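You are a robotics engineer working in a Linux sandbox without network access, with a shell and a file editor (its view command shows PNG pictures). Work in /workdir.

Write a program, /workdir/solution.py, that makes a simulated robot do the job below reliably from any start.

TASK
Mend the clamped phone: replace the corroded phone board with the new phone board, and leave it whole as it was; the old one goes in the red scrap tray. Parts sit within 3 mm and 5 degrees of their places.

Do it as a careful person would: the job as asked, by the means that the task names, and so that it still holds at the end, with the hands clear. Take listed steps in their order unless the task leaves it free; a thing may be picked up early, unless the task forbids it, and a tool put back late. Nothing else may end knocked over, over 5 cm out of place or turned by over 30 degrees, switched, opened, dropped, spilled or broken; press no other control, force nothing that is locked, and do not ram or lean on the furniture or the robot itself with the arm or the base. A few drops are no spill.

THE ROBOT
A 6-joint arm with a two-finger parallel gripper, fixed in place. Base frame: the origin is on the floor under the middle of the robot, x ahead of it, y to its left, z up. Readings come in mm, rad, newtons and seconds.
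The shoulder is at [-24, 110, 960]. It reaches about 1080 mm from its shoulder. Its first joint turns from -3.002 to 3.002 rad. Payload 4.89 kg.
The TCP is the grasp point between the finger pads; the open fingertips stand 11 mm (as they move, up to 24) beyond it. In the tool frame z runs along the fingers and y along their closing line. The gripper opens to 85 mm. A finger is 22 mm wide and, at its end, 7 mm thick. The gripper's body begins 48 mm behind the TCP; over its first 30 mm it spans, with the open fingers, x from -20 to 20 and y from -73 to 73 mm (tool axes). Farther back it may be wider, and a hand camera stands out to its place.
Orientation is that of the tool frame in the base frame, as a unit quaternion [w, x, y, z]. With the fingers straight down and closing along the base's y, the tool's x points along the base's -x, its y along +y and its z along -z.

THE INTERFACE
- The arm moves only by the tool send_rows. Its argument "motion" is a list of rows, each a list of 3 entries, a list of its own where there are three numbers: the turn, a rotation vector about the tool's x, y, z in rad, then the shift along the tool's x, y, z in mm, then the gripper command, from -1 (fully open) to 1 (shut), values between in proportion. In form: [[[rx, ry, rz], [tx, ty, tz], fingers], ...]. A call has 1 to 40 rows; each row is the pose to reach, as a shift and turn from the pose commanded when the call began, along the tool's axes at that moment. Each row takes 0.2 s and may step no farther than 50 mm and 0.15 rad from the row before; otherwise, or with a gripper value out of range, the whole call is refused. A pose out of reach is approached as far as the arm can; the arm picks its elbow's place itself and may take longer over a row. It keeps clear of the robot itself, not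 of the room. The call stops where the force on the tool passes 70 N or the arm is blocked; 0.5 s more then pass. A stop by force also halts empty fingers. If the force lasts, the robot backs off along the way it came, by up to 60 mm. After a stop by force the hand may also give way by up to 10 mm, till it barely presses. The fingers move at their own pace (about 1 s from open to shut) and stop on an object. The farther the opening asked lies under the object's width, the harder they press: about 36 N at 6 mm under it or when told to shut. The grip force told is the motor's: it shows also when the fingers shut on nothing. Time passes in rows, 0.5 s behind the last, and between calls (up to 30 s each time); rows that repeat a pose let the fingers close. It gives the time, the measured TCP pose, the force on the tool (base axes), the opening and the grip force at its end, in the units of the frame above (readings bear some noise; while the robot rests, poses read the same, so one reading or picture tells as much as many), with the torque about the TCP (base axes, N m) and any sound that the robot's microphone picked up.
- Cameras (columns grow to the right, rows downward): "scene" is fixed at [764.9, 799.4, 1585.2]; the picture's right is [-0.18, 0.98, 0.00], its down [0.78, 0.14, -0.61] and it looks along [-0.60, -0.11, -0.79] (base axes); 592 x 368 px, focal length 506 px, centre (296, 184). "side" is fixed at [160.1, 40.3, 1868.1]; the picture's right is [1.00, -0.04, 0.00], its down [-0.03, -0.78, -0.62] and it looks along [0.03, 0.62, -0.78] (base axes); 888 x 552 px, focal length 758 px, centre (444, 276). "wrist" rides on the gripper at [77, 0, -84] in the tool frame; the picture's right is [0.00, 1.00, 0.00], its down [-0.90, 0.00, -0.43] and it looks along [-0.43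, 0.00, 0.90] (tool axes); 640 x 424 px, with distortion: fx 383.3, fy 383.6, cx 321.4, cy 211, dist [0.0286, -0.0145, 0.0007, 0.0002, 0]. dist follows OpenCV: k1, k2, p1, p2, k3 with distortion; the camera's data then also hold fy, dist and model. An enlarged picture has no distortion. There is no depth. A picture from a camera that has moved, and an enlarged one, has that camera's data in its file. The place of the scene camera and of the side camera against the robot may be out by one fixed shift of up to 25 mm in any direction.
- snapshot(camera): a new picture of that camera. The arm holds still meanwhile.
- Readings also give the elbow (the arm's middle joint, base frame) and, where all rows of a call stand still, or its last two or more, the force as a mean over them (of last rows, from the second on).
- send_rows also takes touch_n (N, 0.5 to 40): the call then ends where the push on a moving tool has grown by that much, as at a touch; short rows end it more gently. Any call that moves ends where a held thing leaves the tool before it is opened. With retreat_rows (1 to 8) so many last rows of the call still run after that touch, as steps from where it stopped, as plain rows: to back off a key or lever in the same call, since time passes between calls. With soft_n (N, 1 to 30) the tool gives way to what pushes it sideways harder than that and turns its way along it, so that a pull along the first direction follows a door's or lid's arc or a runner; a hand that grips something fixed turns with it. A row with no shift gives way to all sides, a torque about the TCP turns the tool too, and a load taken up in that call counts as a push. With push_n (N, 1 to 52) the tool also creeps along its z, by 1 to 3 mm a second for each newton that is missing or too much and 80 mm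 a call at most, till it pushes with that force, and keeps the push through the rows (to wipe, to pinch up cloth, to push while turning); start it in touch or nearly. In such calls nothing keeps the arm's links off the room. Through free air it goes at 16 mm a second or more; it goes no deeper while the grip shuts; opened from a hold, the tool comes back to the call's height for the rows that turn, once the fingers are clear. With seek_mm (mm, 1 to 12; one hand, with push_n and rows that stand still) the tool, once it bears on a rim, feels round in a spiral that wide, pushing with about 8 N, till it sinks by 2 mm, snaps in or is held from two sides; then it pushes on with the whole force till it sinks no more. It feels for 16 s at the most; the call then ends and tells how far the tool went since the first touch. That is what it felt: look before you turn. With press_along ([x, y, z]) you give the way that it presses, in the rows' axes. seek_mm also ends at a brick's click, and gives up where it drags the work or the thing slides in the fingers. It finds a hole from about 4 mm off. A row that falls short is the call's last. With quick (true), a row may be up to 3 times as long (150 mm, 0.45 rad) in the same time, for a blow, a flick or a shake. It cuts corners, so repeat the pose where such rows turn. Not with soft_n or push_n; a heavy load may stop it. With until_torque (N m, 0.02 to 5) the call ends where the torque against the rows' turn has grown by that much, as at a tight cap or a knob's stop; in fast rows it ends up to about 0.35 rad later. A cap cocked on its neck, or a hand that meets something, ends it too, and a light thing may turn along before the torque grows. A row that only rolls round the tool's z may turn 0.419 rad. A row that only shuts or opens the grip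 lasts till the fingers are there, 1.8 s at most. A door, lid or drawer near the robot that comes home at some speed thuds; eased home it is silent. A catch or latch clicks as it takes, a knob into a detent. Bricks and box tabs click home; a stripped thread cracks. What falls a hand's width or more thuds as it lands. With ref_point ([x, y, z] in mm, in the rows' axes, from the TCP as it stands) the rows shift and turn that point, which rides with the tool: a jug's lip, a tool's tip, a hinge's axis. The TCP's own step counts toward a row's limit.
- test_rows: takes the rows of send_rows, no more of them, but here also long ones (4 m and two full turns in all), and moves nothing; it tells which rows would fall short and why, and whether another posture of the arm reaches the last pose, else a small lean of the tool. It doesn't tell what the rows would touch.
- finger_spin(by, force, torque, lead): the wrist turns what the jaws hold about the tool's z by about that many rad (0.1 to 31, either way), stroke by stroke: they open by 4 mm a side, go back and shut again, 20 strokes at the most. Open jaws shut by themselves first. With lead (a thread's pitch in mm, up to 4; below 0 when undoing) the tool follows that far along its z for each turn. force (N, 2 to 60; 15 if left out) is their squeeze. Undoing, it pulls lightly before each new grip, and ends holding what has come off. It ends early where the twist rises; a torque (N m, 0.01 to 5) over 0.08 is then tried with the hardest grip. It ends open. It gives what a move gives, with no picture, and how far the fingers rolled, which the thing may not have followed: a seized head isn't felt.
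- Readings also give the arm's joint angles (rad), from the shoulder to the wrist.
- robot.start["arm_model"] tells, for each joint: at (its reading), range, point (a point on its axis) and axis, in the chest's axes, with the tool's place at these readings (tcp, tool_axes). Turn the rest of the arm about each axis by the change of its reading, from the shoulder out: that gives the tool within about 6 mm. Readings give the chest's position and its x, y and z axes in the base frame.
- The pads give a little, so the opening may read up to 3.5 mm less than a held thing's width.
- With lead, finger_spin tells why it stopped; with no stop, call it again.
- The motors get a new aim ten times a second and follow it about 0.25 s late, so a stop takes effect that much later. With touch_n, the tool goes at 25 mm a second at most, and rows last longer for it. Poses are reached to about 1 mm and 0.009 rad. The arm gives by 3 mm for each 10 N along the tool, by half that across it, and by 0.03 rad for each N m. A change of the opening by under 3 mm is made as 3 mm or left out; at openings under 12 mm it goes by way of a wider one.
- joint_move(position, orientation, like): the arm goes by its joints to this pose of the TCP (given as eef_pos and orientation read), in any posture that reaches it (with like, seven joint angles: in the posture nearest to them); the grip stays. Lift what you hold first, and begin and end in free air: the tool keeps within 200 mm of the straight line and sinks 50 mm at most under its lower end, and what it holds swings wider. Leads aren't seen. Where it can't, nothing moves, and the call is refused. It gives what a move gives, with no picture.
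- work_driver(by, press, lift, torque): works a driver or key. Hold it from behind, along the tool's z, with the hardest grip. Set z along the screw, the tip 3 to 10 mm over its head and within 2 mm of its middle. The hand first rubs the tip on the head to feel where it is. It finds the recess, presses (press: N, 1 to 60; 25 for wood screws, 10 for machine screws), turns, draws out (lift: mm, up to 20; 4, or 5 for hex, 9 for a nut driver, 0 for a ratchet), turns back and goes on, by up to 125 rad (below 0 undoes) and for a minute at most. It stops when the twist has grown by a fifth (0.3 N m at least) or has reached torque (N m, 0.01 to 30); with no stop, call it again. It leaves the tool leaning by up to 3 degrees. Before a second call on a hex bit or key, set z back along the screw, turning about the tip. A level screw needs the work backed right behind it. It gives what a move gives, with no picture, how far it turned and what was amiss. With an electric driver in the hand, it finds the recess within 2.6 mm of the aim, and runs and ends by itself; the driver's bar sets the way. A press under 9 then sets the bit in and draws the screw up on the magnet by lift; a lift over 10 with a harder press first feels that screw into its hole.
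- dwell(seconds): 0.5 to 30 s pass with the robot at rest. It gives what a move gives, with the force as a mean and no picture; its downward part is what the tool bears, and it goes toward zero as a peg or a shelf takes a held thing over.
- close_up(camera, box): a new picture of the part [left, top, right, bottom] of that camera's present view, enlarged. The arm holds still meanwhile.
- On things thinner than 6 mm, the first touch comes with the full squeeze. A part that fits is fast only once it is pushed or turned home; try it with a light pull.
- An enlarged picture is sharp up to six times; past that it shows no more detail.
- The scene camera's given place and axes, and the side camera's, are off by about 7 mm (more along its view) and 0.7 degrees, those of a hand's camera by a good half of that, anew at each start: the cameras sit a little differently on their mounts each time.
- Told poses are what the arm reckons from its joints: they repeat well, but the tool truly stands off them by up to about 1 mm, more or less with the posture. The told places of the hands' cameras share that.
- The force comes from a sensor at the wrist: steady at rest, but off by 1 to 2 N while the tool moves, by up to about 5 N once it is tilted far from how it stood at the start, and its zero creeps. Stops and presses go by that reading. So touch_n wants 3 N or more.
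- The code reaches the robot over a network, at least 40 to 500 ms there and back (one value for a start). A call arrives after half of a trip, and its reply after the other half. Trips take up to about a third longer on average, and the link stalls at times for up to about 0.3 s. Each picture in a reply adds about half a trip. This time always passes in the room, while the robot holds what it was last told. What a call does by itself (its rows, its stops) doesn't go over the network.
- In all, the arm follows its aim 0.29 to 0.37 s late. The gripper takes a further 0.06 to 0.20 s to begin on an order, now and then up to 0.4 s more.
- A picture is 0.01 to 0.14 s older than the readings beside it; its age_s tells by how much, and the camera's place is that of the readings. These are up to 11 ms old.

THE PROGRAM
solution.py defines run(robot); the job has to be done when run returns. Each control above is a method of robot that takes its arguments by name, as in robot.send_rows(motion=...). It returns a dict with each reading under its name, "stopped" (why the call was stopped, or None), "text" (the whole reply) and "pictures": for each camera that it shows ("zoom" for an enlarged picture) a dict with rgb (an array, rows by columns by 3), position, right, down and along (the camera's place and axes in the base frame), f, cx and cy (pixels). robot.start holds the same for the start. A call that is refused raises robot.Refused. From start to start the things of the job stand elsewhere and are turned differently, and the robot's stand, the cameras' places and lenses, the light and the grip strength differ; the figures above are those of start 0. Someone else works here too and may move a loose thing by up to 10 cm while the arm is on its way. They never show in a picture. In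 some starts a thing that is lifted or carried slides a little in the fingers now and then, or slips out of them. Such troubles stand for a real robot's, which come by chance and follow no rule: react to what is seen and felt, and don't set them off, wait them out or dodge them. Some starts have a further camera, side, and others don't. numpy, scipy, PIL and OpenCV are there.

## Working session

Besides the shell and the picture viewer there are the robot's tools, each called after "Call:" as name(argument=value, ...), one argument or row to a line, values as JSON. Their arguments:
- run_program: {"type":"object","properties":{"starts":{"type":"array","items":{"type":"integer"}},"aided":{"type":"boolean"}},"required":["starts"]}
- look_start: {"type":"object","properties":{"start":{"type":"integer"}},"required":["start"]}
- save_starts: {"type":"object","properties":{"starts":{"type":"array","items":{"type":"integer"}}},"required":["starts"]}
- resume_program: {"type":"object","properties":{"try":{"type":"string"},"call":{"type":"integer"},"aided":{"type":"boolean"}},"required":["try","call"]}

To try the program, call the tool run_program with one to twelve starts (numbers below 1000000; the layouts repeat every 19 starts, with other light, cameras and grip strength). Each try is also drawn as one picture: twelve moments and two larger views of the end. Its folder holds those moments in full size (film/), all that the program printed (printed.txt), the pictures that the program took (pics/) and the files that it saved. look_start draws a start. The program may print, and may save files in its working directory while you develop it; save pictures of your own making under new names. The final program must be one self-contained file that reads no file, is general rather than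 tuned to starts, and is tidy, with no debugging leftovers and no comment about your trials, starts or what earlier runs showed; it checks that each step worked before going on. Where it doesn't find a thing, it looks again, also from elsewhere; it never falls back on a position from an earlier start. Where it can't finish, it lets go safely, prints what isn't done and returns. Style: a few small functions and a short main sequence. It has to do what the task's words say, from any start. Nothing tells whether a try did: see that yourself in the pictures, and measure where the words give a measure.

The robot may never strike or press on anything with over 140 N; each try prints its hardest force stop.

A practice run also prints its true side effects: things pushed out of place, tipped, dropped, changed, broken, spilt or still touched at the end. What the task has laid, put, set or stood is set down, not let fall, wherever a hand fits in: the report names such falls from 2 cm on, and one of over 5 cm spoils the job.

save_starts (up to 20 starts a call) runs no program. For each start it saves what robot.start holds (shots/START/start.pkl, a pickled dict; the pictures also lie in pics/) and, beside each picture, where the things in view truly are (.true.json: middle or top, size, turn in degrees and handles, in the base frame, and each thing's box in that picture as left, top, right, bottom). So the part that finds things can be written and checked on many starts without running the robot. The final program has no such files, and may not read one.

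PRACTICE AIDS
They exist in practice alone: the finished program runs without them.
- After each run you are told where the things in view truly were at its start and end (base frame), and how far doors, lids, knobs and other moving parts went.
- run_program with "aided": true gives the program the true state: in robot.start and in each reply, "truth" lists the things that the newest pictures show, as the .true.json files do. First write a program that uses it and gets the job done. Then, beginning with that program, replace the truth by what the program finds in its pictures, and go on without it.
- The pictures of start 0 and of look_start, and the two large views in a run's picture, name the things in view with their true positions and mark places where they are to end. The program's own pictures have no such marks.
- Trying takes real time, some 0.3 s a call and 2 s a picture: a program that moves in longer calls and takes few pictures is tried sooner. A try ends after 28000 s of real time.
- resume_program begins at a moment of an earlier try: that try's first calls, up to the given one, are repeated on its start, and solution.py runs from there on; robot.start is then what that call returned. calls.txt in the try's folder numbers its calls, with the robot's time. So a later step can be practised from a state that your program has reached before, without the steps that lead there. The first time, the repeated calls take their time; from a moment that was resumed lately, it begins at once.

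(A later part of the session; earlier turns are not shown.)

```bash
cd /workdir && ls && cat p1_vision.py
```

```text
aided.py
body.py
cal.pkl
cal2.pkl
col.pkl
devhook.py
drops.py
ds.py
ed.py
exp_probe.py
fits.pkl
lib.py
mk.sh
mont.py
over.pkl
p1_old.py
p1_vision.py
p2_job.py
pics
rot.py
runs
shots
sm.py
solution.py
start0
t1.py
t10.py
t11.py
t12.py
t13.py
t14.py
t15.py
t16.py
t17.py
t18.py
t19.py
t2.py
t20.py
t3.py
t4.py
t5.py
t6.py
t7.py
t8.py
t9.py
tex.pkl
v0.py
view
"""Replace the corroded board of the clamped phone with the new one.

The phone is opened layer by layer, the old board goes into the scrap tray, and the new board and
the layers go back in. Every thing is located by fitting its shape and colours to pictures.
Lengths are in mm. A pose is a 4 x 4 matrix; a thing's origin is the middle of its underside, with
x along its length and z up.
"""
import itertools

import cv2
import numpy as np
from scipy.spatial.transform import Rotation


# ---------------------------------------------------------------- poses

def step(x=0, y=0, z=0, turn=(0, 0, 0)):
    """The pose that lies a shift and a rotation vector away from the origin."""
    pose = np.eye(4)
    pose[:3, :3], pose[:3, 3] = Rotation.from_rotvec(turn).as_matrix(), (x, y, z)
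    return pose


def level(xy, z, yaw):
    return step(xy[0], xy[1], z, (0, 0, yaw))


def between(start, end):
    """Shift and rotation vector from one pose to another, in the axes of the first."""
    change = np.linalg.inv(start) @ end
    return change[:3, 3], Rotation.from_matrix(change[:3, :3]).as_rotvec()


def place(pose, points):
    return points @ pose[:3, :3].T + pose[:3, 3]


def yaw_of(pose):
    return np.arctan2(pose[1, 0], pose[0, 0])


def tilt_of(pose):
    return np.arccos(min(abs(pose[2, 2]), 1.0))


def facing(pose, yaw):
    """The pose, turned end for end if that brings it nearer to a heading."""
    return pose if np.cos(yaw_of(pose) - yaw) >= 0 else pose @ step(turn=(0, 0, np.pi))


def near(pose, other, distance, angle):
    shift, turn = between(pose, other)
    return np.linalg.norm(shift) < distance and np.linalg.norm(turn) < angle


# ---------------------------------------------------------------- the things of the job

# log(red / green), log(blue / green) and the range of log brightness, all against the bench top.
COLOURS = {
    "olive": (-0.12, -0.34, -1.6, 0.3), "green": (-0.74, -0.42, -1.5, 0.2), "brown": (0.28, -0.37, -1.4, 0.2),
    "red": (0.74, -0.06, -1.6, 0.2), "purple": (0.55, 0.32, -1.4, 0.1), "cream": (0.04, -0.10, -0.4, 0.9),
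    "white": (0.02, -0.03, -0.1, 0.9), "slate": (-0.01, 0.045, -1.1, -0.25), "black": (0.0, 0.02, -3.0, -0.85),
    "dark": (0.0, 0.02, -3.0, -0.65), "metal": (0.0, -0.01, -0.55, 0.9), "bench": (0.0, 0.0, -0.6, 0.35)}


def oblong(x0, x1, y0, y1, gap=2.0):
    """Points all round a rectangle, anticlockwise."""
    corners = np.array([(x0, y0), (x1, y0), (x1, y1), (x0, y1), (x0, y0)], float)
    return np.vstack([np.linspace(a, b, int(np.abs(b - a).max() / gap) + 1, endpoint=False)
                      for a, b in zip(corners, corners[1:])])


def circle(radius):
    angles = np.linspace(0, 2 * np.pi, 32, endpoint=False)
    return radius * np.c_[np.cos(angles), np.sin(angles)]


class Thing:
    """A box of one colour with marks on its top.

    A mark is a colour (None: any but the box's own) and an outline. seat is the thing's place in the
    phone (along it, and above the bench), tips how far above its underside the fingertips take it.
    """

    def __init__(self, name, size, colour, marks=(), seat=None, tips=None, catch=True):
        self.name, self.size, self.colour, self.marks = name, np.array(size, float), colour, marks
        self.seat, self.tips, self.catch = seat, tips, catch
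        self.length, self.width, self.height = size
        self.corners = (np.array(list(np.ndindex(2, 2, 2))) - (0.5, 0.5, 0)) * size
        x, y = self.size[:2] / 2
        gap = np.sqrt(x * y) / 8
        grid = np.array([(a, b) for a in np.linspace(2 - x, x - 2, int(2 * x / gap))
                         for b in np.linspace(2 - y, y - 2, int(2 * y / gap))])
        self.patches = []                   # points of the top, their colour, whether it shows there, weight
        for shade, outline in marks[::-1]:
            depth = np.array([cv2.pointPolygonTest(np.float32(outline), tuple(p), True) for p in grid])
            if shade != "any":
                self.add_patch(grid[depth > 1], shade or colour, bool(shade), {None: 0.2, "ribbed": 0.3}.get(shade, 0.7))
            grid = grid[depth < -1]
        self.add_patch(grid, colour, True, 1.0)
        along = np.linspace(-0.85, 0.85, 10)
        rims = np.array([[(a * side, side) for a in along] for side in (-1, 1)])
        rims = np.r_[rims, rims[..., ::-1]]
        self.rims = np.array([np.dstack([rims * (self.size[:2] / 2 + out), np.full(rims.shape[:2], z)])
                              for out, z in ((-2.5, self.height), (3, self.height), (3, 0))])

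    def add_patch(self, points, colour, shows, weight):
        points = points[np.random.default_rng(0).permutation(len(points))[:70]]
        self.patches.insert(0, (np.c_[points, np.full(len(points), self.height)], colour, shows, weight))

    def borders(self, eye):
        """Sharp colour borders seen from a point: points, their directions, a point inside, its colour."""
        half, middle = self.size / 2, np.array([0, 0, self.height / 2])
        for along in range(3):
            across = [(along + 1) % 3, (along + 2) % 3]
            for signs in np.array([(1, 1), (1, -1), (-1, 1), (-1, -1)]):
                if np.sum(signs * (eye - middle)[across] > half[across]) == 1 and half[along] > 3:
                    points = np.zeros((int(half[along]), 3))
                    points[:, along] = np.linspace(1.5 - half[along], half[along] - 1.5, len(points))
                    points[:, across] = signs * half[across]
                    yield points + middle, np.eye(3)[along], middle, self.colour
        for shade, outline in self.marks:
            if shade in ("purple", "dark"):
                points = np.c_[outline, np.full(len(outline), self.height)]
                yield points, (np.roll(points, 1, 0) - np.roll(points, -1, 0)) / 4, points.mean(0), shade


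BOARD_MARKS = [(None, oblong(-15, 15, -22, 22)), (None, oblong(-48, -24, -17, -1)), (None, oblong(24, 36, -8, 4))]
COVER = Thing("cover", (135, 56, 12.3), "olive", [("ribbed", oblong(27, 50, -12, 12)), ("any", oblong(-50, -27, -12, 12))],
              (0, 25), 2)
SPEAKER = Thing("loudspeaker", (26, 36, 10), "slate", [("dark", circle(10)), ("metal", circle(4))], (38, 25), 3)
BATTERY = Thing("battery", (68, 42, 10), "cream", [("purple", oblong(-33, 33, 8, 20)), (None, oblong(-30, 4, -17, -7))],
                (-18, 25), 1.5)
FRAME = Thing("inner frame", (135, 56, 4.3), "black", [("white", oblong(-51, 15, -20, 20))], (0, 20.3), -4)
OLD_BOARD = Thing("corroded board", (124, 44, 1), "brown", BOARD_MARKS, (0, 18), -3.5, catch=False)
NEW_BOARD = Thing("new board", (124, 44, 1), "green", BOARD_MARKS, (0, 18), -3.5, catch=False)
TRAY = Thing("scrap tray", (160, 84, 20), "red", [("any", oblong(-70, 70, -30, 30))])
LAYERS = (COVER, SPEAKER, BATTERY, FRAME)   # from the outside in


# ---------------------------------------------------------------- seeing

def likeness(rgb, colour):
    """How well white-balanced pixels match a colour, from 0 to 1."""
    log = np.log(rgb + 0.05)
    red, blue, darkest, lightest = COLOURS[colour]
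    a, b, bright = log[..., 0] - log[..., 1] - red, log[..., 2] - log[..., 1] - blue, log.mean(-1)
    strength, hue = np.hypot(red, blue), np.arctan2(blue, red)
    miss = ((a * np.cos(hue) + b * np.sin(hue)) / (0.025 + 0.3 * strength + 0.02 * bright ** 2)) ** 2
    miss += ((b * np.cos(hue) - a * np.sin(hue)) / (0.035 + 0.08 * strength + 0.02 * bright ** 2)) ** 2
    miss += ((bright - np.clip(bright, darkest, lightest)) / 0.13) ** 2
    return np.exp(-miss / 2).astype(np.float32)


class View:
    """A picture and its camera. mount corrects the camera's told pose; hidden are solids before it."""

    def __init__(self, picture, mount=np.eye(4), hidden=()):
        self.lens = picture
        axes = Rotation.from_matrix(np.c_[picture["right"], picture["down"], picture["along"]])
        self.camera = step(*picture["position"], axes.as_rotvec()) @ mount
        rgb = picture["rgb"].astype(np.float32)
        self.clear = np.pad(np.ones(np.subtract(rgb.shape[:2], 4), np.uint8), 2)
        for corners in hidden:
            cv2.fillConvexPoly(self.clear, cv2.convexHull(np.int32(self.project(corners))), 0)
        grey = rgb[(self.clear > 0) & (np.ptp(rgb, axis=2) < 0.2 * rgb.max(2)) & (rgb.min(2) > 50)]
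        self.rgb = rgb / (np.median(grey, axis=0) if len(grey) else 128)
        self.smooth = cv2.GaussianBlur(self.rgb, (0, 0), 0.8)
        self.log = np.log(self.smooth + 0.05)
        self.relief = cv2.morphologyEx(self.log.mean(2), cv2.MORPH_GRADIENT, np.ones((5, 5)))
        self.maps = {"ribbed": np.clip(6 * self.relief - 0.5, 0, 1)}

    def like(self, colour):
        if colour not in self.maps:
            self.maps[colour] = likeness(self.smooth, colour)
        return self.maps[colour]

    def project(self, points, camera=None):
        camera, lens = self.camera if camera is None else camera, self.lens
        local = (points - camera[:3, 3]) @ camera[:3, :3]
        depth = np.maximum(local[..., 2], 1)
        x, y = np.clip(local[..., 0] / depth, -1.5, 1.5), np.clip(local[..., 1] / depth, -1.5, 1.5)
        k1, k2, p1, p2 = lens.get("dist", np.zeros(4))[:4]
        r2 = x * x + y * y
        scale = 1 + (k1 + k2 * r2) * r2 + 2 * (p1 * y + p2 * x)
        return np.stack([lens["cx"] + lens["f"] * (x * scale + p2 * r2),
                         lens["cy"] + lens.get("fy", lens["f"]) * (y * scale + p1 * r2)], -1) - 0.5

    def on_plane(self, columns, rows, z):
        """Roughly where the rays through these pixels come down to a height."""
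        lens = self.lens
        rays = np.c_[columns - lens["cx"], rows - lens["cy"], np.full(len(rows), lens["f"])] @ self.camera[:3, :3].T
        return self.camera[:3, 3] + rays * ((z - self.camera[2, 3]) / np.minimum(rays[:, 2], -1))[:, None]

    def index(self, pixels):
        rows, columns = self.clear.shape
        return (np.clip(pixels[..., 1] + 0.5, 0, rows - 1).astype(int),
                np.clip(pixels[..., 0] + 0.5, 0, columns - 1).astype(int))


def rate(views, thing, poses):
    """How well the thing at each of these poses would explain the views, from 0 to 1."""

    def pixels(view, points):
        placed = points.reshape(-1, 3) @ poses[:, :3, :3].transpose(0, 2, 1) + poses[:, None, :3, 3]
        return view.index(view.project(placed.reshape(-1, *points.shape)))

    score = np.ones(len(poses))
    for points, colour, shows, weight in thing.patches:
        agree, seen = 0.5, 1.0
        for view in views:
            at = pixels(view, points)
            like, clear = view.like(colour)[at], view.clear[at]
            agree, seen = agree + ((like if shows else 1 - like) * clear).sum(1), seen + clear.sum(1)
        score *= 1 - weight + weight * agree / seen
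        if weight == 1:
            score *= agree / seen * np.minimum(seen / len(points), 1) ** 0.5
    agree, seen = 0.5, 1.0
    for view in views:
        at = pixels(view, thing.rims)
        shade, goes_on, clear = view.log[at], view.like(thing.colour)[at][:, 1:].min(1), view.clear[at].min(1)
        if thing.colour == "slate":         # shadows have this colour too
            goes_on *= 1 - np.minimum(abs(shade[:, 1:] - shade[:, :1]).max((1, 4)) / 0.3, 0.8)
        agree, seen = agree + ((1 - goes_on) * clear).sum(2), seen + clear.sum(2)
    return score * (0.55 + 0.45 * agree / seen).prod(1)


def search(views, thing, heights, tilted=False):
    """The best of many poses, sown on patches of the thing's colour and then improved by trial."""
    rng = np.random.default_rng(0)
    sown = []
    for points, colour, shows, _ in thing.patches:
        for view in views:
            rows, columns = np.nonzero(view.like(colour) * view.clear > 0.5)
            if shows and colour not in ("slate", "metal", "white", "ribbed") and len(rows):
                pick, z = rng.integers(len(rows), size=2000), rng.choice(heights, 2000)
                turns = rng.uniform(-1, 1, (2000, 3)) * (np.pi, 0.5 * tilted, 0.5 * tilted)
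                offsets = Rotation.from_euler("ZYX", turns).apply(rng.choice(points, 2000))
                sown.append(np.c_[view.on_plane(columns[pick], rows[pick], z + offsets[:, 2]) - offsets, turns])
    if not sown:
        return None

    def poses(trials):
        result = np.tile(np.eye(4), (len(trials), 1, 1))
        result[:, :3, :3], result[:, :3, 3] = Rotation.from_euler("ZYX", trials[:, 3:]).as_matrix(), trials[:, :3]
        return result

    trials, spread = np.vstack(sown), np.array([1, 1, 1, 0.02, 0.025 * tilted, 0.03 * tilted])
    trials = trials[np.argsort(-rate(views, thing, poses(trials)))]
    for keep, size in ((120, 7), (80, 6), (50, 4), (30, 3), (20, 3), (12, 2), (8, 1.5), (6, 1), (4, 0.7)):
        brood = trials[:keep, None] + rng.normal(size=(keep, 1600 // keep, 6)) * spread * size
        brood[:, 0], brood[:, 1] = trials[:keep], trials[:keep] + (0, 0, 0, np.pi, 0, 0)
        brood[:, 1, 4:] *= -1
        brood[..., 2] = np.clip(brood[..., 2], min(heights), max(heights))
        brood[..., 4:] = np.clip(brood[..., 4:], -0.6, 0.6)
        scores = rate(views, thing, poses(brood.reshape(-1, 6))).reshape(keep, -1)
        trials = brood[np.arange(keep), scores.argmax(1)][np.argsort(-scores.max(1))]
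    return poses(trials[:1])[0]


def match_borders(view, thing, pose, reach):
    """For points on the thing's borders: where the picture shows them, and the border's normal there."""
    offsets, found = np.arange(-reach - 4, reach + 4.1, 0.5), []
    for points, way, inside, colour in thing.borders(place(np.linalg.inv(pose), view.camera[:3, 3])):
        pixels = view.project(place(pose, points))
        along = view.project(place(pose, points + way)) - pixels
        along /= np.linalg.norm(along, axis=1, keepdims=True) + 1e-9
        normal = along[:, ::-1] * (1, -1)
        normal *= np.sign(((pixels - view.project(place(pose, inside))) * normal).sum(1, keepdims=True))
        lines = pixels[:, None] + offsets[:, None] * normal[:, None]
        profile = np.mean([cv2.remap(view.rgb, np.float32(lines + side * along[:, None]), None, cv2.INTER_LINEAR)
                           for side in (-1.5, 0, 1.5)], axis=0)
        like, slope = likeness(profile, colour), np.linalg.norm(profile[:, 9:-5] - profile[:, 5:-9], axis=2)
        before, here, after = slope[:, :-2], slope[:, 1:-1], slope[:, 2:]
        merit = here * (here >= before) * (here > after) * like[:, 2:-14] * (1 - 0.9 * like[:, 14:-2])
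        merit *= np.exp(-0.5 * (offsets[8:-8] / reach) ** 2) * view.clear[view.index(lines[:, 8:-8])]
        best = np.arange(len(points)), merit.argmax(1)
        shift = offsets[8:-8][best[1]] + (before - after)[best] / (4 * np.minimum((before - 2 * here + after)[best], -1e-6))
        found.append(np.c_[points, pixels + np.clip(shift, -reach, reach)[:, None] * normal, normal][merit[best] > 0.02])
    return np.split(np.vstack(found), [3, 5], axis=1)


def refine(views, thing, pose, spread, mount_spread=(0,) * 6, reaches=(8, 5, 3, 2)):
    """Fit the thing's borders; spread tells how far each shift and turn is expected to be off.

    Returns the pose and, if mount_spread allows one, the correction of the camera's mount.
    """
    spread, cameras = np.r_[spread, mount_spread], [view.camera for view in views]
    free = np.eye(12)[spread > 0] * spread
    x = np.zeros(len(free))

    def unpack(x):
        change = x @ free
        return pose @ step(*change[:3], change[3:6]), step(*change[6:9], change[9:])

    def misfit(x):
        at, mount = unpack(x)
        return np.concatenate([((view.project(place(at, points), camera @ mount) - pixels) * normals).sum(1)
                               for view, camera, (points, pixels, normals) in zip(views, cameras, matches)])

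    for reach in reaches:
        matches = [match_borders(view, thing, unpack(x)[0], reach) for view in views]
        slopes = np.array([misfit(x + 1e-3 * unit) - misfit(x) for unit in np.eye(len(x))]) * 1e3
        for _ in range(5):
            miss = misfit(x)
            weighted = slopes * 0.5 / (1 + (4 * miss / reach) ** 2)
            x = x - np.linalg.solve(weighted @ slopes.T + np.eye(len(x)), weighted @ miss + x)
        for view, camera in zip(views, cameras):
            view.camera = camera @ unpack(x)[1]
    return unpack(x)


FLAT = (10, 10, 0, 0, 0, 0.2)
LEVEL = (10, 10, 10, 0, 0, 0.2)
LOOSE = (10, 10, 10, 0.2, 0.2, 0.2)
MOUNT = (4, 4, 6, 0.007, 0.007, 0.007)


def agreement(views, thing, pose):
    """The share of the thing's borders that the views show just where this pose puts them."""
    shown, expected = 0, 1
    for view in views:
        points, pixels, normals = match_borders(view, thing, pose, 3)
        shown += np.exp(-((view.project(place(pose, points)) - pixels) * normals).sum(1) ** 2).sum()
        expected += sum(len(border[0]) for border in thing.borders(place(np.linalg.inv(pose), view.camera[:3, 3])))
    return shown / expected


def fit_lying(views, thing, heights):
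    """The pose of a thing that lies somewhere, level unless a tilt fits clearly better; or None."""
    flat, tilted = search(views, thing, heights), search(views, thing, heights, tilted=True)
    if flat is None:
        return None
    poses = np.array([refine(views, thing, *start)[0] for start in ((flat, LEVEL), (flat, LOOSE), (tilted, LOOSE))])
    colours, borders = rate(views, thing, poses), np.array([agreement(views, thing, pose) for pose in poses])
    best = np.argmax(borders * colours ** 0.5 * (1.12, 1, 1))
    plausible = min(heights) - 6 < poses[best, 2, 3] < max(heights) + 6
    return poses[best] if plausible and colours[best] * borders[best] > 0.11 else None


def right_way_round(views, thing, pose, yaw):
    """The pose or its reverse, as the thing's marks tell; if they don't, the one nearer to a heading."""
    poses = facing(pose, yaw) @ np.array([step(), step(turn=(0, 0, np.pi))])
    return poses[np.argmax(rate(views, thing, poses) * (1.1, 1))]


def fit_held(view, thing, pose):
    """The pose of a thing in the fingers, which may have sagged and tipped from the given one."""
    tip = 0.05 * (thing.length / 135) ** 2
    trials = [pose @ step(z=-sag, turn=(0, pitch, 0))
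              for sag in np.arange(-1.5, 8, 1.5) for pitch in np.linspace(-2 * tip, 2 * tip, 7)]
    trials.sort(key=lambda trial: agreement([view], thing, trial))
    fits = [refine([view], thing, trial, (0.5, 1, 3, 0.005, tip, 0.005), reaches=(5, 3, 2))[0] for trial in trials[-4:]]
    return max(fits, key=lambda fit: agreement([view], thing, fit))


def bare_bench(views, points):
    """Which of these points of the bench top the views show to be bare."""
    seen, bare = np.zeros(points.shape[:-1], bool), np.ones(points.shape[:-1], bool)
    for view in views:
        at = view.index(view.project(points))
        clear = view.clear[at] > 0
        seen, bare = seen | clear, bare & (~clear | ((view.like("bench") > 0.2) & (view.relief < 0.12))[at])
    return seen & bare


def tip_reach(opening):
    """How far the fingertips stand beyond the TCP; they swing on links."""
    return np.sqrt(57.5 ** 2 - (opening / 2 - 5.5) ** 2) - 33


def finger_solids(tool, opening, margin):
    """Corners of two solids that enclose the fingers."""
    inner, tip = opening / 2 - margin, tip_reach(opening) + margin
    profile = [(inner, tip), (inner + 9 + 2 * margin, tip), (inner + 20 + 2 * margin, tip - 15), (inner, -25), (90, -40),
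               (inner, -55)]
    return [place(tool, np.array([(x, side * y, z) for y, z in profile for x in (-11 - margin, 11 + margin)]))
            for side in (-1, 1)]
```

```bash
cd /workdir && cat p2_job.py; cat mk.sh; cat drops.py; cat devhook.py
```

```text
# ---------------------------------------------------------------- the hand

OPEN = 85                   # the gripper's full opening
HIGH = 1060                 # a height of the TCP that clears all that stands on a bench


class Setback(Exception):
    """A step did not work, but may be tried again."""


class Stuck(Exception):
    """The job can't be finished."""


class Hand:
    """The gripper and its camera. aim is the pose last commanded, from which new rows count."""

    def __init__(self, robot):
        self.robot, self.reading = robot, robot.start
        self.aim, self.opening, self.mount = self.pose, OPEN, np.eye(4)
        self.load, self.snapped = None, False

    @property
    def pose(self):
        return step(*self.reading["eef_pos"], Rotation.from_quat(np.roll(self.reading["orientation"], -1)).as_rotvec())

    @property
    def width(self):
        return self.reading["gripper_width"]

    def move(self, goal, pace=30, rest=2, **options):
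        """Go straight to a pose, pace mm a row. Tells whether the hand was stopped on its way."""
        shift, turn = between(self.aim, goal)
        if abs(turn[2]) > 2 and abs(self.reading["joint angles"][-1] + turn[2]) > np.pi:
            turn *= 1 - 2 * np.pi / np.linalg.norm(turn)        # the wrist has to go the other way round
        count = int(np.clip(np.ceil(max(np.linalg.norm(shift) / pace, np.linalg.norm(turn) / 0.12)), 1, 40 - rest))
        rows = [[(turn * share).tolist(), (shift * share).tolist(), 1 - 2 * self.opening / OPEN]
                for share in np.minimum(np.arange(1, count + rest + 1) / count, 1)]
        self.reading = self.robot.send_rows(motion=rows, **options)
        stopped = self.reading["stopped"] or ""
        if "row's line" in stopped:
            share = between(self.aim, self.pose)[0] @ shift / max(shift @ shift, 1e-6)
            goal = self.aim @ step(*shift * share, turn * np.clip(share, 0, 1))
        shift, turn = between(goal, self.pose)
        share = 1 if "measured one" in stopped or "push_n" in options or np.linalg.norm(shift) > 1.5 else 0.25
        self.aim = goal @ step(*shift * share, turn * share)
        self.snapped |= "snap" in self.reading["text"]
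        if self.load and ("left the tool" in stopped or abs(self.width - self.load.width) > 4):
            raise Setback(f"the {self.load.name} slipped from the fingers")
        return bool(stopped)

    def rise_to(self, z, **options):
        return self.move(step(z=z - self.aim[2, 3]) @ self.aim, **options)

    def travel(self, goal):
        """Go to a pose; a way from or to high above the bench runs up there, within the arm's reach."""
        if abs(goal[2, 3] - self.aim[2, 3]) > 100:
            top = max(goal[2, 3], self.aim[2, 3])
            for pose in (self.aim, goal):
                if pose[2, 3] < top:
                    self.move(raised(pose, top), rest=0)
        if self.move(goal) and not near(self.pose, goal, 30, 0.2):
            raise Setback("the hand did not get to its place")

    def fingers(self, opening):
        self.opening = opening
        self.move(self.aim, rest=1)

    def press(self, seek):
        """Push the load home, feeling round for the way in if asked; then ease off."""
        if not self.move(self.aim, rest=3, push_n=30, **({"seek_mm": 2.5} if seek else {})):
            self.move(self.aim, push_n=2)

    def look(self, hidden=()):
        picture = self.robot.snapshot(camera="wrist")["pictures"]["wrist"]
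        return View(picture, self.mount, hidden)

    def look_from(self, goal, margin=2):
        self.travel(goal)
        return self.look(finger_solids(self.pose, self.width, margin))


def raised(pose, z, reach=800):
    """The pose at another height, drawn in toward the robot if it would be out of reach there."""
    pose = pose.copy()
    pose[:3, 3] = *pose[:2, 3] * min(1, reach / np.hypot(*pose[:2, 3])), z
    return pose


# ---------------------------------------------------------------- finding things

DOWN = step(turn=(0, np.pi, 0))             # the tool over a level thing, the camera toward the thing's -x
REACH = 880                                 # how far from the robot a part may be laid
LOOK = 90                                   # height of the TCP above the bench for a close look


def best_fit(views, thing, heights, least):
    pose = search(views, thing, heights)
    return pose if pose is not None and rate(views, thing, pose[None])[0] > least else None


def glimpse_phone(hand):
    """Rough poses of the phone's cover, seen from high up: where a fixed camera shows it, then all round."""
    heights, start = np.arange(700, 860, 10), np.arctan2(*hand.aim[1::-1, 3])
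    hints = (best_fit([View(picture)], COVER, heights, 0.25)
             for camera, picture in hand.robot.start["pictures"].items() if camera != "wrist")
    bearings = [np.arctan2(*hint[1::-1, 3]) for hint in hints if hint is not None]
    hand.rise_to(max(HIGH, hand.aim[2, 3]))
    for bearing in bearings + [start + swing for swing in (0, -0.5, 0.5, -1, -1.5)]:
        view = hand.look_from(level((0, 0), HIGH, bearing) @ step(550) @ DOWN, 5)
        cover = best_fit([view], COVER, heights, 0.25)
        if cover is not None:
            yield facing(cover, bearing)


def find_phone(hand):
    """The pose of the cover on the phone. The camera's mount is measured on it, and its height is felt."""
    for rough in glimpse_phone(hand):
        views = [hand.look_from(rough @ step(z=125) @ DOWN, 5)]
        cover = best_fit(views, COVER, rough[2, 3] + np.arange(-40, 41, 5), 0.2)
        if cover is None:
            continue
        over = facing(cover, yaw_of(rough))
        hand.opening = 15
        hand.move(over @ step(-20, 0, 65) @ DOWN)
        touched = hand.move(over @ step(-20, 0, 10) @ DOWN, pace=2, touch_n=3)
        cover[2, 3] = over[2, 3] = hand.pose[2, 3] - tip_reach(hand.width) - COVER.height
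        hand.rise_to(over[2, 3] + 75)
        hand.fingers(OPEN)
        views += [hand.look_from(over @ step(x, 0, z, (0, 0, turn)) @ DOWN, 5)
                  for x, z, turn in ((0, 80, 1.4), (0, 65, 0), (0, 80, -1.4), (-40, 65, 0), (-60, 150, 0))]
        cover, mount = refine(views, COVER, cover, FLAT, MOUNT, (32, 24, 16, 8, 4, 2, 2))
        if touched and min(agreement([view], COVER, cover) for view in views) > 0.4:
            hand.mount = mount
            return right_way_round(views, COVER, cover, yaw_of(cover))
    raise Stuck("the phone was not found")


class Bench:
    """The place of work: where the phone is clamped, and where each thing was last seen."""

    def __init__(self, hand):
        cover = find_phone(hand)
        self.hand, self.seen, self.phone = hand, {}, cover @ step(z=-COVER.seat[1])
        self.top, self.yaw = self.phone[2, 3], yaw_of(facing(cover, np.arctan2(*cover[1::-1, 3])))
        self.heights = self.top + np.arange(0, 40, 4)       # at which a thing may lie
        self.down = DOWN if np.cos(self.yaw - yaw_of(cover)) > 0 else step(turn=(np.pi, 0, 0))
        for part in (*LAYERS, OLD_BOARD):
            self.seen[part] = self.seat(part)

    def seat(self, part):
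        return self.phone @ step(part.seat[0], 0, part.seat[1])

    def overlook(self, pose, x=0, y=0):
        """A view from high up of the bench about a place."""
        return self.hand.look_from(raised(level(pose[:2, 3], 0, self.yaw) @ step(x - 30, y), HIGH) @ DOWN)

    def guesses(self, thing):
        """Where the thing was last seen, then where it shows from high up, ever farther round."""
        if thing in self.seen:
            yield self.seen[thing]
        centre = self.seen.get(thing, self.phone @ step(-150))
        for x, y in ((0, 0), (0, -150), (-150, 0), (150, 0), (0, 150), (0, -300), (-200, -250), (0, 0)):
            pose = fit_lying([self.overlook(centre, x + shift, y) for shift in (-80, 20)], thing, self.heights)
            if pose is not None:
                yield pose

    def inspect(self, thing, guess, swing):
        """The thing's pose as two close views of a place show it, or None."""
        over = facing(level(guess[:2, 3], self.top + LOOK, yaw_of(guess) + swing), self.yaw) @ DOWN
        views = [self.hand.look_from(over @ step(back)) for back in (50, -5)]
        pose = fit_lying(views, thing, np.r_[self.heights, [max(guess[2, 3], self.top)] * 5])
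        return None if pose is None else right_way_round(views, thing, pose, yaw_of(self.phone))

    def locate(self, thing):
        """Find a thing and measure its pose from right above it; against glare, later looks are turned."""
        for guess, swing in zip(self.guesses(thing), itertools.cycle((0, 0, 0.6, -0.6))):
            for _ in range(3):
                pose = self.inspect(thing, guess, swing)
                if pose is None:
                    break
                if np.linalg.norm((pose - guess)[:2, 3]) < 20 and abs(np.sin(yaw_of(pose) - yaw_of(guess))) < 0.3:
                    self.seen[thing] = pose
                    return pose
                guess = pose
        raise Stuck(f"the {thing.name} was not found")

    def free_spot(self, part):
        """A pose on bare bench on the robot's side of the phone that leaves room for the deeper layers."""
        side = np.sign(np.linalg.inv(self.phone)[1, 3])
        x, y = np.meshgrid(np.arange(-320, 321, 4.0), side * np.arange(0, 441, 4.0), indexing="ij")
        points = place(self.phone, np.stack([x, y, 0 * x], -1))
        middle = self.phone @ step(y=side * 200)
        bare = bare_bench([self.overlook(middle, shift) for shift in (-180, 0)], points)
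        far = np.hypot(x, y) + 1e4 * (np.hypot(points[..., 0], points[..., 1]) > REACH)
        for layer in sorted(LAYERS[LAYERS.index(part):][::-1], key=lambda layer: -layer.length):
            room = 4 * cv2.distanceTransform(np.pad(np.uint8(bare), 1), cv2.DIST_L2, 5)[1:-1, 1:-1]
            room = cv2.erode(room, np.ones((layer.length // 4 | 1, (layer.width + 24) // 4 | 1)))
            best = np.argmax(np.where(room > 8, 5 * np.minimum(room, 28) - far, -np.inf))
            if layer is part and room.flat[best] > 8 and far.flat[best] < 1e4:
                return self.phone @ step(x.flat[best], y.flat[best])
            bare &= (abs(x - x.flat[best]) > layer.length / 2 + 8) | (abs(y - y.flat[best]) > layer.width / 2 + 8)
        raise Setback(f"no room was found for the {part.name}")


# ---------------------------------------------------------------- handling things

SHIELD = 4                                  # height of a board at its middle, where it is taken
CARRY = 45                                  # height of a carried part's underside above the bench


def straddle(bench, part, pose, opening):
    """Bring the open fingers down on both sides of a part. Tells whether they got deep enough."""
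    hand, swing = bench.hand, tip_reach(part.width) - tip_reach(opening)
    grip = pose @ step(z=part.tips + tip_reach(part.width)) @ bench.down
    on_bench = pose[2, 3] + part.tips < bench.top + 1
    hand.opening = opening
    hand.travel(grip @ step(z=-30))
    if hand.move(grip @ step(z=(swing + 2) * on_bench), pace=3, touch_n=4):
        hand.move(hand.aim @ step(z=0.4 - swing))
    return part.tips + between(hand.pose, grip)[0][2] < max(part.height, SHIELD) - 1.5


def rake(bench, part, pose, way):
    """Push a part along its length or width with the shut fingers. Tells whether they went all the way."""
    hand, axis = bench.hand, np.argmax(np.abs(way))
    way = np.sign(way[axis]) * np.eye(3)[axis]
    edge, way = place(pose, -way * part.size / 2), level((0, 0), 0, yaw_of(pose))[:3, :3] @ way
    start = facing(level(edge - way * (15, 11)[axis], edge[2] + tip_reach(0), yaw_of(pose)), bench.yaw) @ DOWN
    hand.rise_to(start[2, 3] + 40)
    hand.opening = 0
    hand.travel(start @ step(z=-35))
    if hand.move(start @ step(z=8), pace=2.5, touch_n=3):
        return not hand.move(step(*45 * way) @ hand.aim, pace=2, push_n=3, touch_n=12)
    hand.move(start)
    return not hand.move(step(*45 * way) @ start, pace=2, touch_n=8)


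def make_room(bench, part, pose):
    """Rake a part downhill off what it leans on, or else lengthwise away from the phone."""
    downhill, outward = -pose[2, :2], -between(pose, bench.phone)[0][0]
    for way in [downhill] * int(tilt_of(pose) > 0.06) + [(outward, 0), (-outward, 0)]:
        if rake(bench, part, pose, way):
            return


class Grasp:
    """A part taken in the fingers. hold is its pose in the tool frame."""

    def __init__(self, bench, part, pose):
        self.bench, self.hand, self.part = bench, bench.hand, part
        hand = bench.hand
        if not any(straddle(bench, part, pose, part.width + play) for play in (12, 4)):
            let_go(bench)
            if near(bench.locate(part), pose, 5, 0.1):
                make_room(bench, part, pose)
            raise Setback(f"the fingers met something beside the {part.name}")
        hand.fingers(0)
        if abs(hand.width - part.width) > 2:
            hand.fingers(min(hand.width + 8, OPEN))
            raise Setback(f"the fingers missed the {part.name}")
        hand.load, depth = part, between(hand.pose, pose)[0]
        self.hold = self.first_hold = step(depth[0], 0, depth[2]) @ bench.down
        hand.move(hand.aim @ step(z=-14), pace=2.5, rest=0)
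        hand.rise_to(hand.aim[2, 3] + max(0, bench.top + CARRY - place(self.pose, part.corners)[:, 2].min()))
        self.follow()

    @property
    def pose(self):
        return self.hand.pose @ self.hold

    def follow(self):
        """See how the part lies in the fingers now."""
        pose = fit_held(self.hand.look(), self.part, self.hand.pose @ self.first_hold)
        self.hold = np.linalg.inv(self.hand.pose) @ pose

    def move(self, goal, **options):
        return self.hand.move(goal @ np.linalg.inv(self.hold), **options)

    def carry(self, goal):
        """Bring the part over a pose, low above the bench but higher where it meets something."""
        for extra in (0, 10, 20):
            z = self.bench.top + CARRY + extra
            self.move(level(self.pose[:2, 3], z, yaw_of(self.pose)), rest=0)
            stopped = self.move(step(z=z - goal[2, 3]) @ goal, touch_n=6)
            self.follow()
            if not stopped:
                return
        raise Setback(f"something is in the way of the {self.part.name}")

    def lower(self, goal, force=3):
        """Lower the part onto a pose till it bears. Tells how far above the pose it stays."""
        if between(goal, self.pose)[0][2] > 18:
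            self.move(goal @ step(z=14), pace=5, rest=0, touch_n=force)
        self.move(goal @ step(z=-6), pace=1.2, touch_n=force)
        return between(goal, self.pose)[0][2]

    def set_down(self, goal):
        self.carry(goal)
        self.lower(goal)
        let_go(self.bench)


def let_go(bench, gap=4):
    """Set down whatever is in the fingers, open them a little, draw the hand up and open it wide."""
    hand, part = bench.hand, bench.hand.load
    hand.load = None
    if part:
        bench.seen[part] = level(hand.pose[:2, 3], bench.top, yaw_of(hand.pose @ bench.down))
        hand.fingers(min(hand.width + 2 * gap, OPEN))
    hand.rise_to(max(hand.aim[2, 3], bench.top + LOOK), rest=0)
    hand.opening = OPEN


def recover(bench):
    """After a setback, lower anything that is still held till it bears, and let go."""
    hand, part = bench.hand, bench.hand.load
    hand.load = None
    if part:
        hand.fingers(0)
        if hand.width > 5:
            hand.rise_to(bench.top + tip_reach(hand.width), pace=2.5, touch_n=3)
    hand.load = part
    let_go(bench)


# ---------------------------------------------------------------- the steps of the repair

def persist(bench, part, done, attempt):
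    """Look at the part and make an attempt on it, till it is seen to be done."""
    for left in range(12, -1, -1):
        try:
            pose = bench.locate(part)
            if done(pose):
                return pose
            if left:
                attempt(pose)
        except Setback as setback:
            print(f"Trying again: {setback}.")
            recover(bench)
    raise Stuck(f"the {part.name} would not go to its place")


def take_off(bench, part):
    """Lift a layer off the phone and lay it on the bench."""

    def lies_flat(pose):
        return abs(pose[2, 3] - bench.top) < 3 and tilt_of(pose) < 0.05

    def attempt(pose):
        spot = bench.free_spot(part)
        Grasp(bench, part, bench.locate(part)).set_down(spot)

    persist(bench, part, lies_flat, attempt)


def scrap(bench, board):
    """Put a board in the scrap tray, as low as the fingers fit in."""
    bench.locate(TRAY)

    def in_tray(pose):
        if np.linalg.norm((pose - bench.seen[TRAY])[:2, 3]) > 60:
            return False
        corners = place(np.linalg.inv(bench.locate(TRAY)) @ pose, board.corners)
        return np.all(abs(corners[:, :2]) < TRAY.size[:2] / 2) and corners[:, 2].max() < TRAY.height

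    def attempt(pose):
        grasp, goal = Grasp(bench, board, pose), facing(bench.seen[TRAY], bench.yaw)
        goal = level(goal[:2, 3], bench.top, yaw_of(facing(goal, yaw_of(bench.phone))))
        grasp.carry(goal)
        bench.hand.rise_to(bench.top + 12.5 + tip_reach(board.width), pace=3, touch_n=3)
        let_go(bench, 1.75)

    persist(bench, board, in_tray, attempt)


def insert(grasp, seat):
    """Work a held part into its seat, a little to one side or other at each try. Tells whether it went home."""
    hand, part = grasp.hand, grasp.part
    grasp.carry(seat)
    for x, y in ((0, 0), (0, 0), (0.8, 0), (-0.8, 0), (0, 0.8), (0, -0.8))[:3 if part.catch else None]:
        goal = seat @ step(x, y)
        grasp.move(goal @ step(z=14), pace=5, touch_n=4)
        gap = grasp.lower(goal)
        if part.catch and gap < 8:
            for seek in (gap > 2, gap <= 2):
                hand.press(seek)
                if hand.snapped:
                    return True
        elif not part.catch and gap < 7:
            grasp.lower(goal, force=8)
            grasp.follow()
            if near(grasp.pose, seat, 2, 0.025):
                return True
        hand.rise_to(hand.aim[2, 3] + seat[2, 3] + 14 - grasp.pose[2, 3], pace=3)
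        grasp.follow()
    return False


def put_in(bench, part):
    """Fit a part into the phone. If it won't go, it is laid back and taken anew."""
    hand, seat, rests = bench.hand, bench.seat(part), []
    hand.snapped = False

    def seated(pose):
        return near(pose, seat, 2.5, max(0.025, 2 / part.length)) and (hand.snapped or not part.catch)

    def attempt(pose):
        if tilt_of(pose) < 0.01 and not near(pose, seat, 80, np.pi):
            rests.append(pose)
        grasp = Grasp(bench, part, pose)
        hand.snapped = False
        if insert(grasp, seat):
            let_go(bench)
        elif rests:
            grasp.set_down(rests[-1])
        else:
            raise Setback(f"the {part.name} did not go in")

    persist(bench, part, seated, attempt)


def run(robot):
    hand, bench = Hand(robot), None
    steps = [(f"take off the {part.name}", take_off, part) for part in LAYERS]
    steps += [(f"scrap the {OLD_BOARD.name}", scrap, OLD_BOARD)]
    steps += [(f"put in the {part.name}", put_in, part) for part in (NEW_BOARD, *LAYERS[::-1])]
    try:
        bench = Bench(hand)
        bench.locate(NEW_BOARD)
        while steps:
            _, action, part = steps[0]
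            action(bench, part)
            steps.pop(0)
        print("The phone is mended, and the corroded board is in the scrap tray.")
    except (Stuck, Setback, robot.Refused) as trouble:
        print(f"Stopped: {trouble}. Not done: {', '.join(name for name, _, _ in steps)}.")
        if bench:
            recover(bench)
    hand.move(raised(hand.aim, HIGH))
#!/bin/sh
cd /workdir; cat p1_vision.py p2_job.py devhook.py $1 > solution.py; python3 -c "import ast;ast.parse(open('solution.py').read())"


# ======== DEV: forced drops
_move = Hand.move
_D = {"rng": None, "done": set()}
DROP_P, DROP_PARTS = 0.4, None
def _dropping_move(self, goal, pace=30, rest=2, **options):
    if _D["rng"] is None:
        _D["rng"] = np.random.default_rng(int(self.robot.start["pictures"]["wrist"]["rgb"].sum()) + 1)
    names = [f.name for f in traceback.extract_stack()]
    if self.load and "carry" in names and options.get("touch_n") == 6:
        key = (self.load.name, "put_in" in names)
        if key not in _D["done"]:
            _D["done"].add(key)
            if _D["rng"].random() < DROP_P and (not DROP_PARTS or self.load.name in DROP_PARTS):
                share = _D["rng"].random(); shift, turn = between(self.aim, goal)
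                _move(self, self.aim @ step(*shift * share, turn * share), pace, 0)
                part, self.load = self.load, None
                L("DROP", part.name, key[1], round(share, 2), _fmt(self.pose))
                self.opening = min(self.width + 10, 85); _move(self, self.aim, rest=1)
                self.opening = 0; self.load = part
                raise Setback(f"the {part.name} was dropped on purpose")
    return _move(self, goal, pace, rest, **options)
Hand.move = _dropping_move


# ======== DEV HOOK
import pickle, builtins, sys, time, traceback
np.set_printoptions(precision=2, suppress=True, linewidth=220)
_log = open("log.txt", "w"); _LOG = []; _T = {}; _state = {}
_NAMES = {"cover": "ribbed phone cover", "loudspeaker": "loudspeaker module", "battery": "thick battery", "inner frame": "inner frame", "corroded board": "corroded phone board", "new board": "new phone board", "scrap tray": "red scrap tray"}
_H = {"cover": 6.5, "loudspeaker": 5, "battery": 5, "inner frame": 4.2, "corroded board": 2, "new board": 2, "scrap tray": 10}
def L(*a): builtins.print(*a, file=_log, flush=True)
def print(*a): L("PRINT", *a); builtins.print(*a)
def _fmt(P): return "None" if P is None else f"{P[:3, 3]} ypr{np.degrees(Rotation.from_matrix(P[:3, :3]).as_euler('ZYX'))}"
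def _truth(thing):
    t = _T.get(_NAMES[thing.name])
    return "" if not t else f" | true {np.array(t['centre']) - (0, 0, _H[thing.name])} y{t['yaw']} tilt{t.get('tilt')}"
def _callers(): return "/".join(f.name for f in traceback.extract_stack()[-7:-2] if not f.name.startswith(("_", "<")) and f.name not in ("move", "run", "persist"))[-40:]
class _Robot:
    def __init__(self, robot): self.robot, self.start, self.Refused, self.n, self.last = robot, robot.start, robot.Refused, 0, robot.start
    def send_rows(self, **k):
        self.n += 1; r = self.last = self.robot.send_rows(**k)
        heard = [l for l in r["text"].split("\n") if l.startswith("heard")]
        opts = {a: b for a, b in k.items() if a != "motion"}
        L(f"  {self.n:3d} t={r['t']:.1f} {_callers():40s} p={np.array(r['eef_pos'])} F={r['ft_force']} T={r['wrist_torque']} w={r['gripper_width']} {opts or ''} {(r['stopped'] or '')[:60]} {heard or ''}")
        return r
    def snapshot(self, camera):
        self.n += 1; r = self.robot.snapshot(camera=camera)
        pic = dict(r["pictures"][camera]); pic["rgb"] = cv2.imencode(".png", pic["rgb"])[1]
        truth = r.get("truth") or []
        _LOG.append(dict(n=self.n, tag=_callers(), cam=camera, pic=pic, truth=truth, p=self.last["eef_pos"], q=self.last["orientation"], w=self.last["gripper_width"], t=self.last["t"]))
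        for t in truth:
            if "centre" in t: _T[t["name"]] = t
        return r
def _wrap(owner, name, note):
    f = getattr(owner, name) if not isinstance(owner, dict) else owner[name]
    def _g(*a, **k):
        out = f(*a, **k); note(out, *a, **k); return out
    setattr(owner, name, _g) if not isinstance(owner, dict) else owner.__setitem__(name, _g)
_wrap(globals(), "rate", lambda out, views, thing, poses: len(poses) == 2 and L("    rate", thing.name, len(views), out))
_wrap(globals(), "find_phone", lambda out, hand: (L("PHONE", _fmt(out), _truth(COVER), "mount", _fmt(hand.mount)), _LOG.append(dict(tag="phone", cover=out, mount=hand.mount))))
_wrap(Bench, "inspect", lambda out, b, thing, guess, swing: (L("INSPECT", thing.name, _fmt(out), _truth(thing)), _LOG.append(dict(tag="inspect", name=thing.name, pose=out, guess=guess))))
_wrap(Bench, "free_spot", lambda out, b, part: L("SPOT", part.name, between(b.phone, out)[0]))
_wrap(Grasp, "follow", lambda out, g: (L("FOLLOW", g.part.name, *[x * k for x, k in zip(between(g.first_hold, g.hold), (1, 57.3))], _fmt(g.pose), _truth(g.part)), _LOG.append(dict(tag="follow", name=g.part.name, first=g.first_hold, hold=g.hold))))
_wrap(Grasp, "lower", lambda out, g, goal, force=3: L("LOWER", g.part.name, force, *[x * k for x, k in zip(between(goal, g.pose), (1, 57.3))]))
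_run = run
def run(robot):
    try: _run(_Robot(robot))
    except BaseException: L("CRASH", traceback.format_exc()); raise
    finally: pickle.dump(_LOG, open("log.pkl", "wb"))
```

```bash
cd /workdir && grep -n "INSPECT corroded\|INSPECT scrap\|PRINT" runs/028_start52/log.txt; ls runs/028_start52; ls runs | tail -5; cat sm.py
```

```text
155:INSPECT scrap tray [128.37 599.17 750.27] ypr[48.14  0.    0.  ]  | true [129. 599. 750.] y48.0 tilt0
159:INSPECT corroded board [363.17 736.5  768.63] ypr[44.87  0.    0.  ]  | true [364. 736. 768.] y45.0 tilt0
175:INSPECT corroded board [129.13 599.37 754.57] ypr[47.56  0.    0.  ]  | true [130. 599. 754.] y48.0 tilt0
179:INSPECT scrap tray [128.47 599.15 750.34] ypr[48.13  0.    0.  ]  | true [129. 599. 750.] y48.0 tilt0
303:PRINT The phone is mended, and the corroded board is in the scrap tray.
calls.txt
film
film.png
log.pkl
log.txt
pics
printed.txt
solution.py
028_start50
028_start51
028_start52
028_start53
028_start54
"""short report of runs: python3 sm.py 023"""
import sys, os, re
for r in sorted(os.listdir('runs'), key=lambda r: (r[:3], int(r.split('start')[1]))):
    if r[:3] in sys.argv[1:] and os.path.exists(f'runs/{r}/log.txt'):
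        t = open(f'runs/{r}/log.txt').read(); calls = re.findall(r'^ +(\d+) t=([\d.]+)', t, re.M)
        print(r, calls[-1], 'none:', re.findall(r'INSPECT (.*) None', t), [l[6:].replace('Trying again: ', '') for l in t.split('\n') if l.startswith(('PRINT', 'CRASH')) and 'is mended' not in l], 'OK' if 'is mended' in t else 'FAILED')
```

View /workdir/runs/028_start52/film.png

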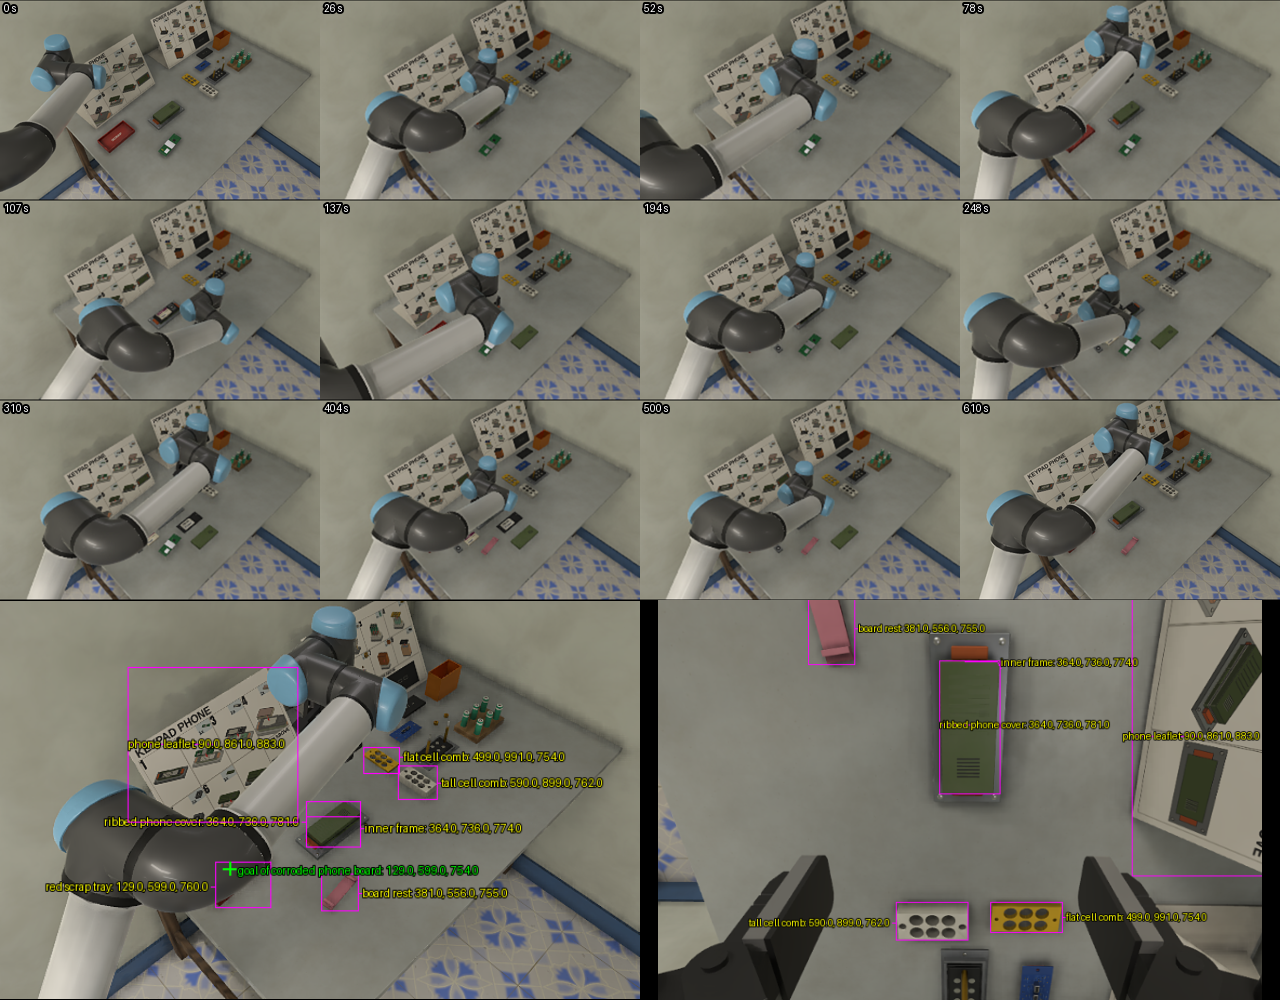

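```bash
cd /workdir && ./mk.sh drops.py && wc -l solution.py
```

```text
891 solution.py
```

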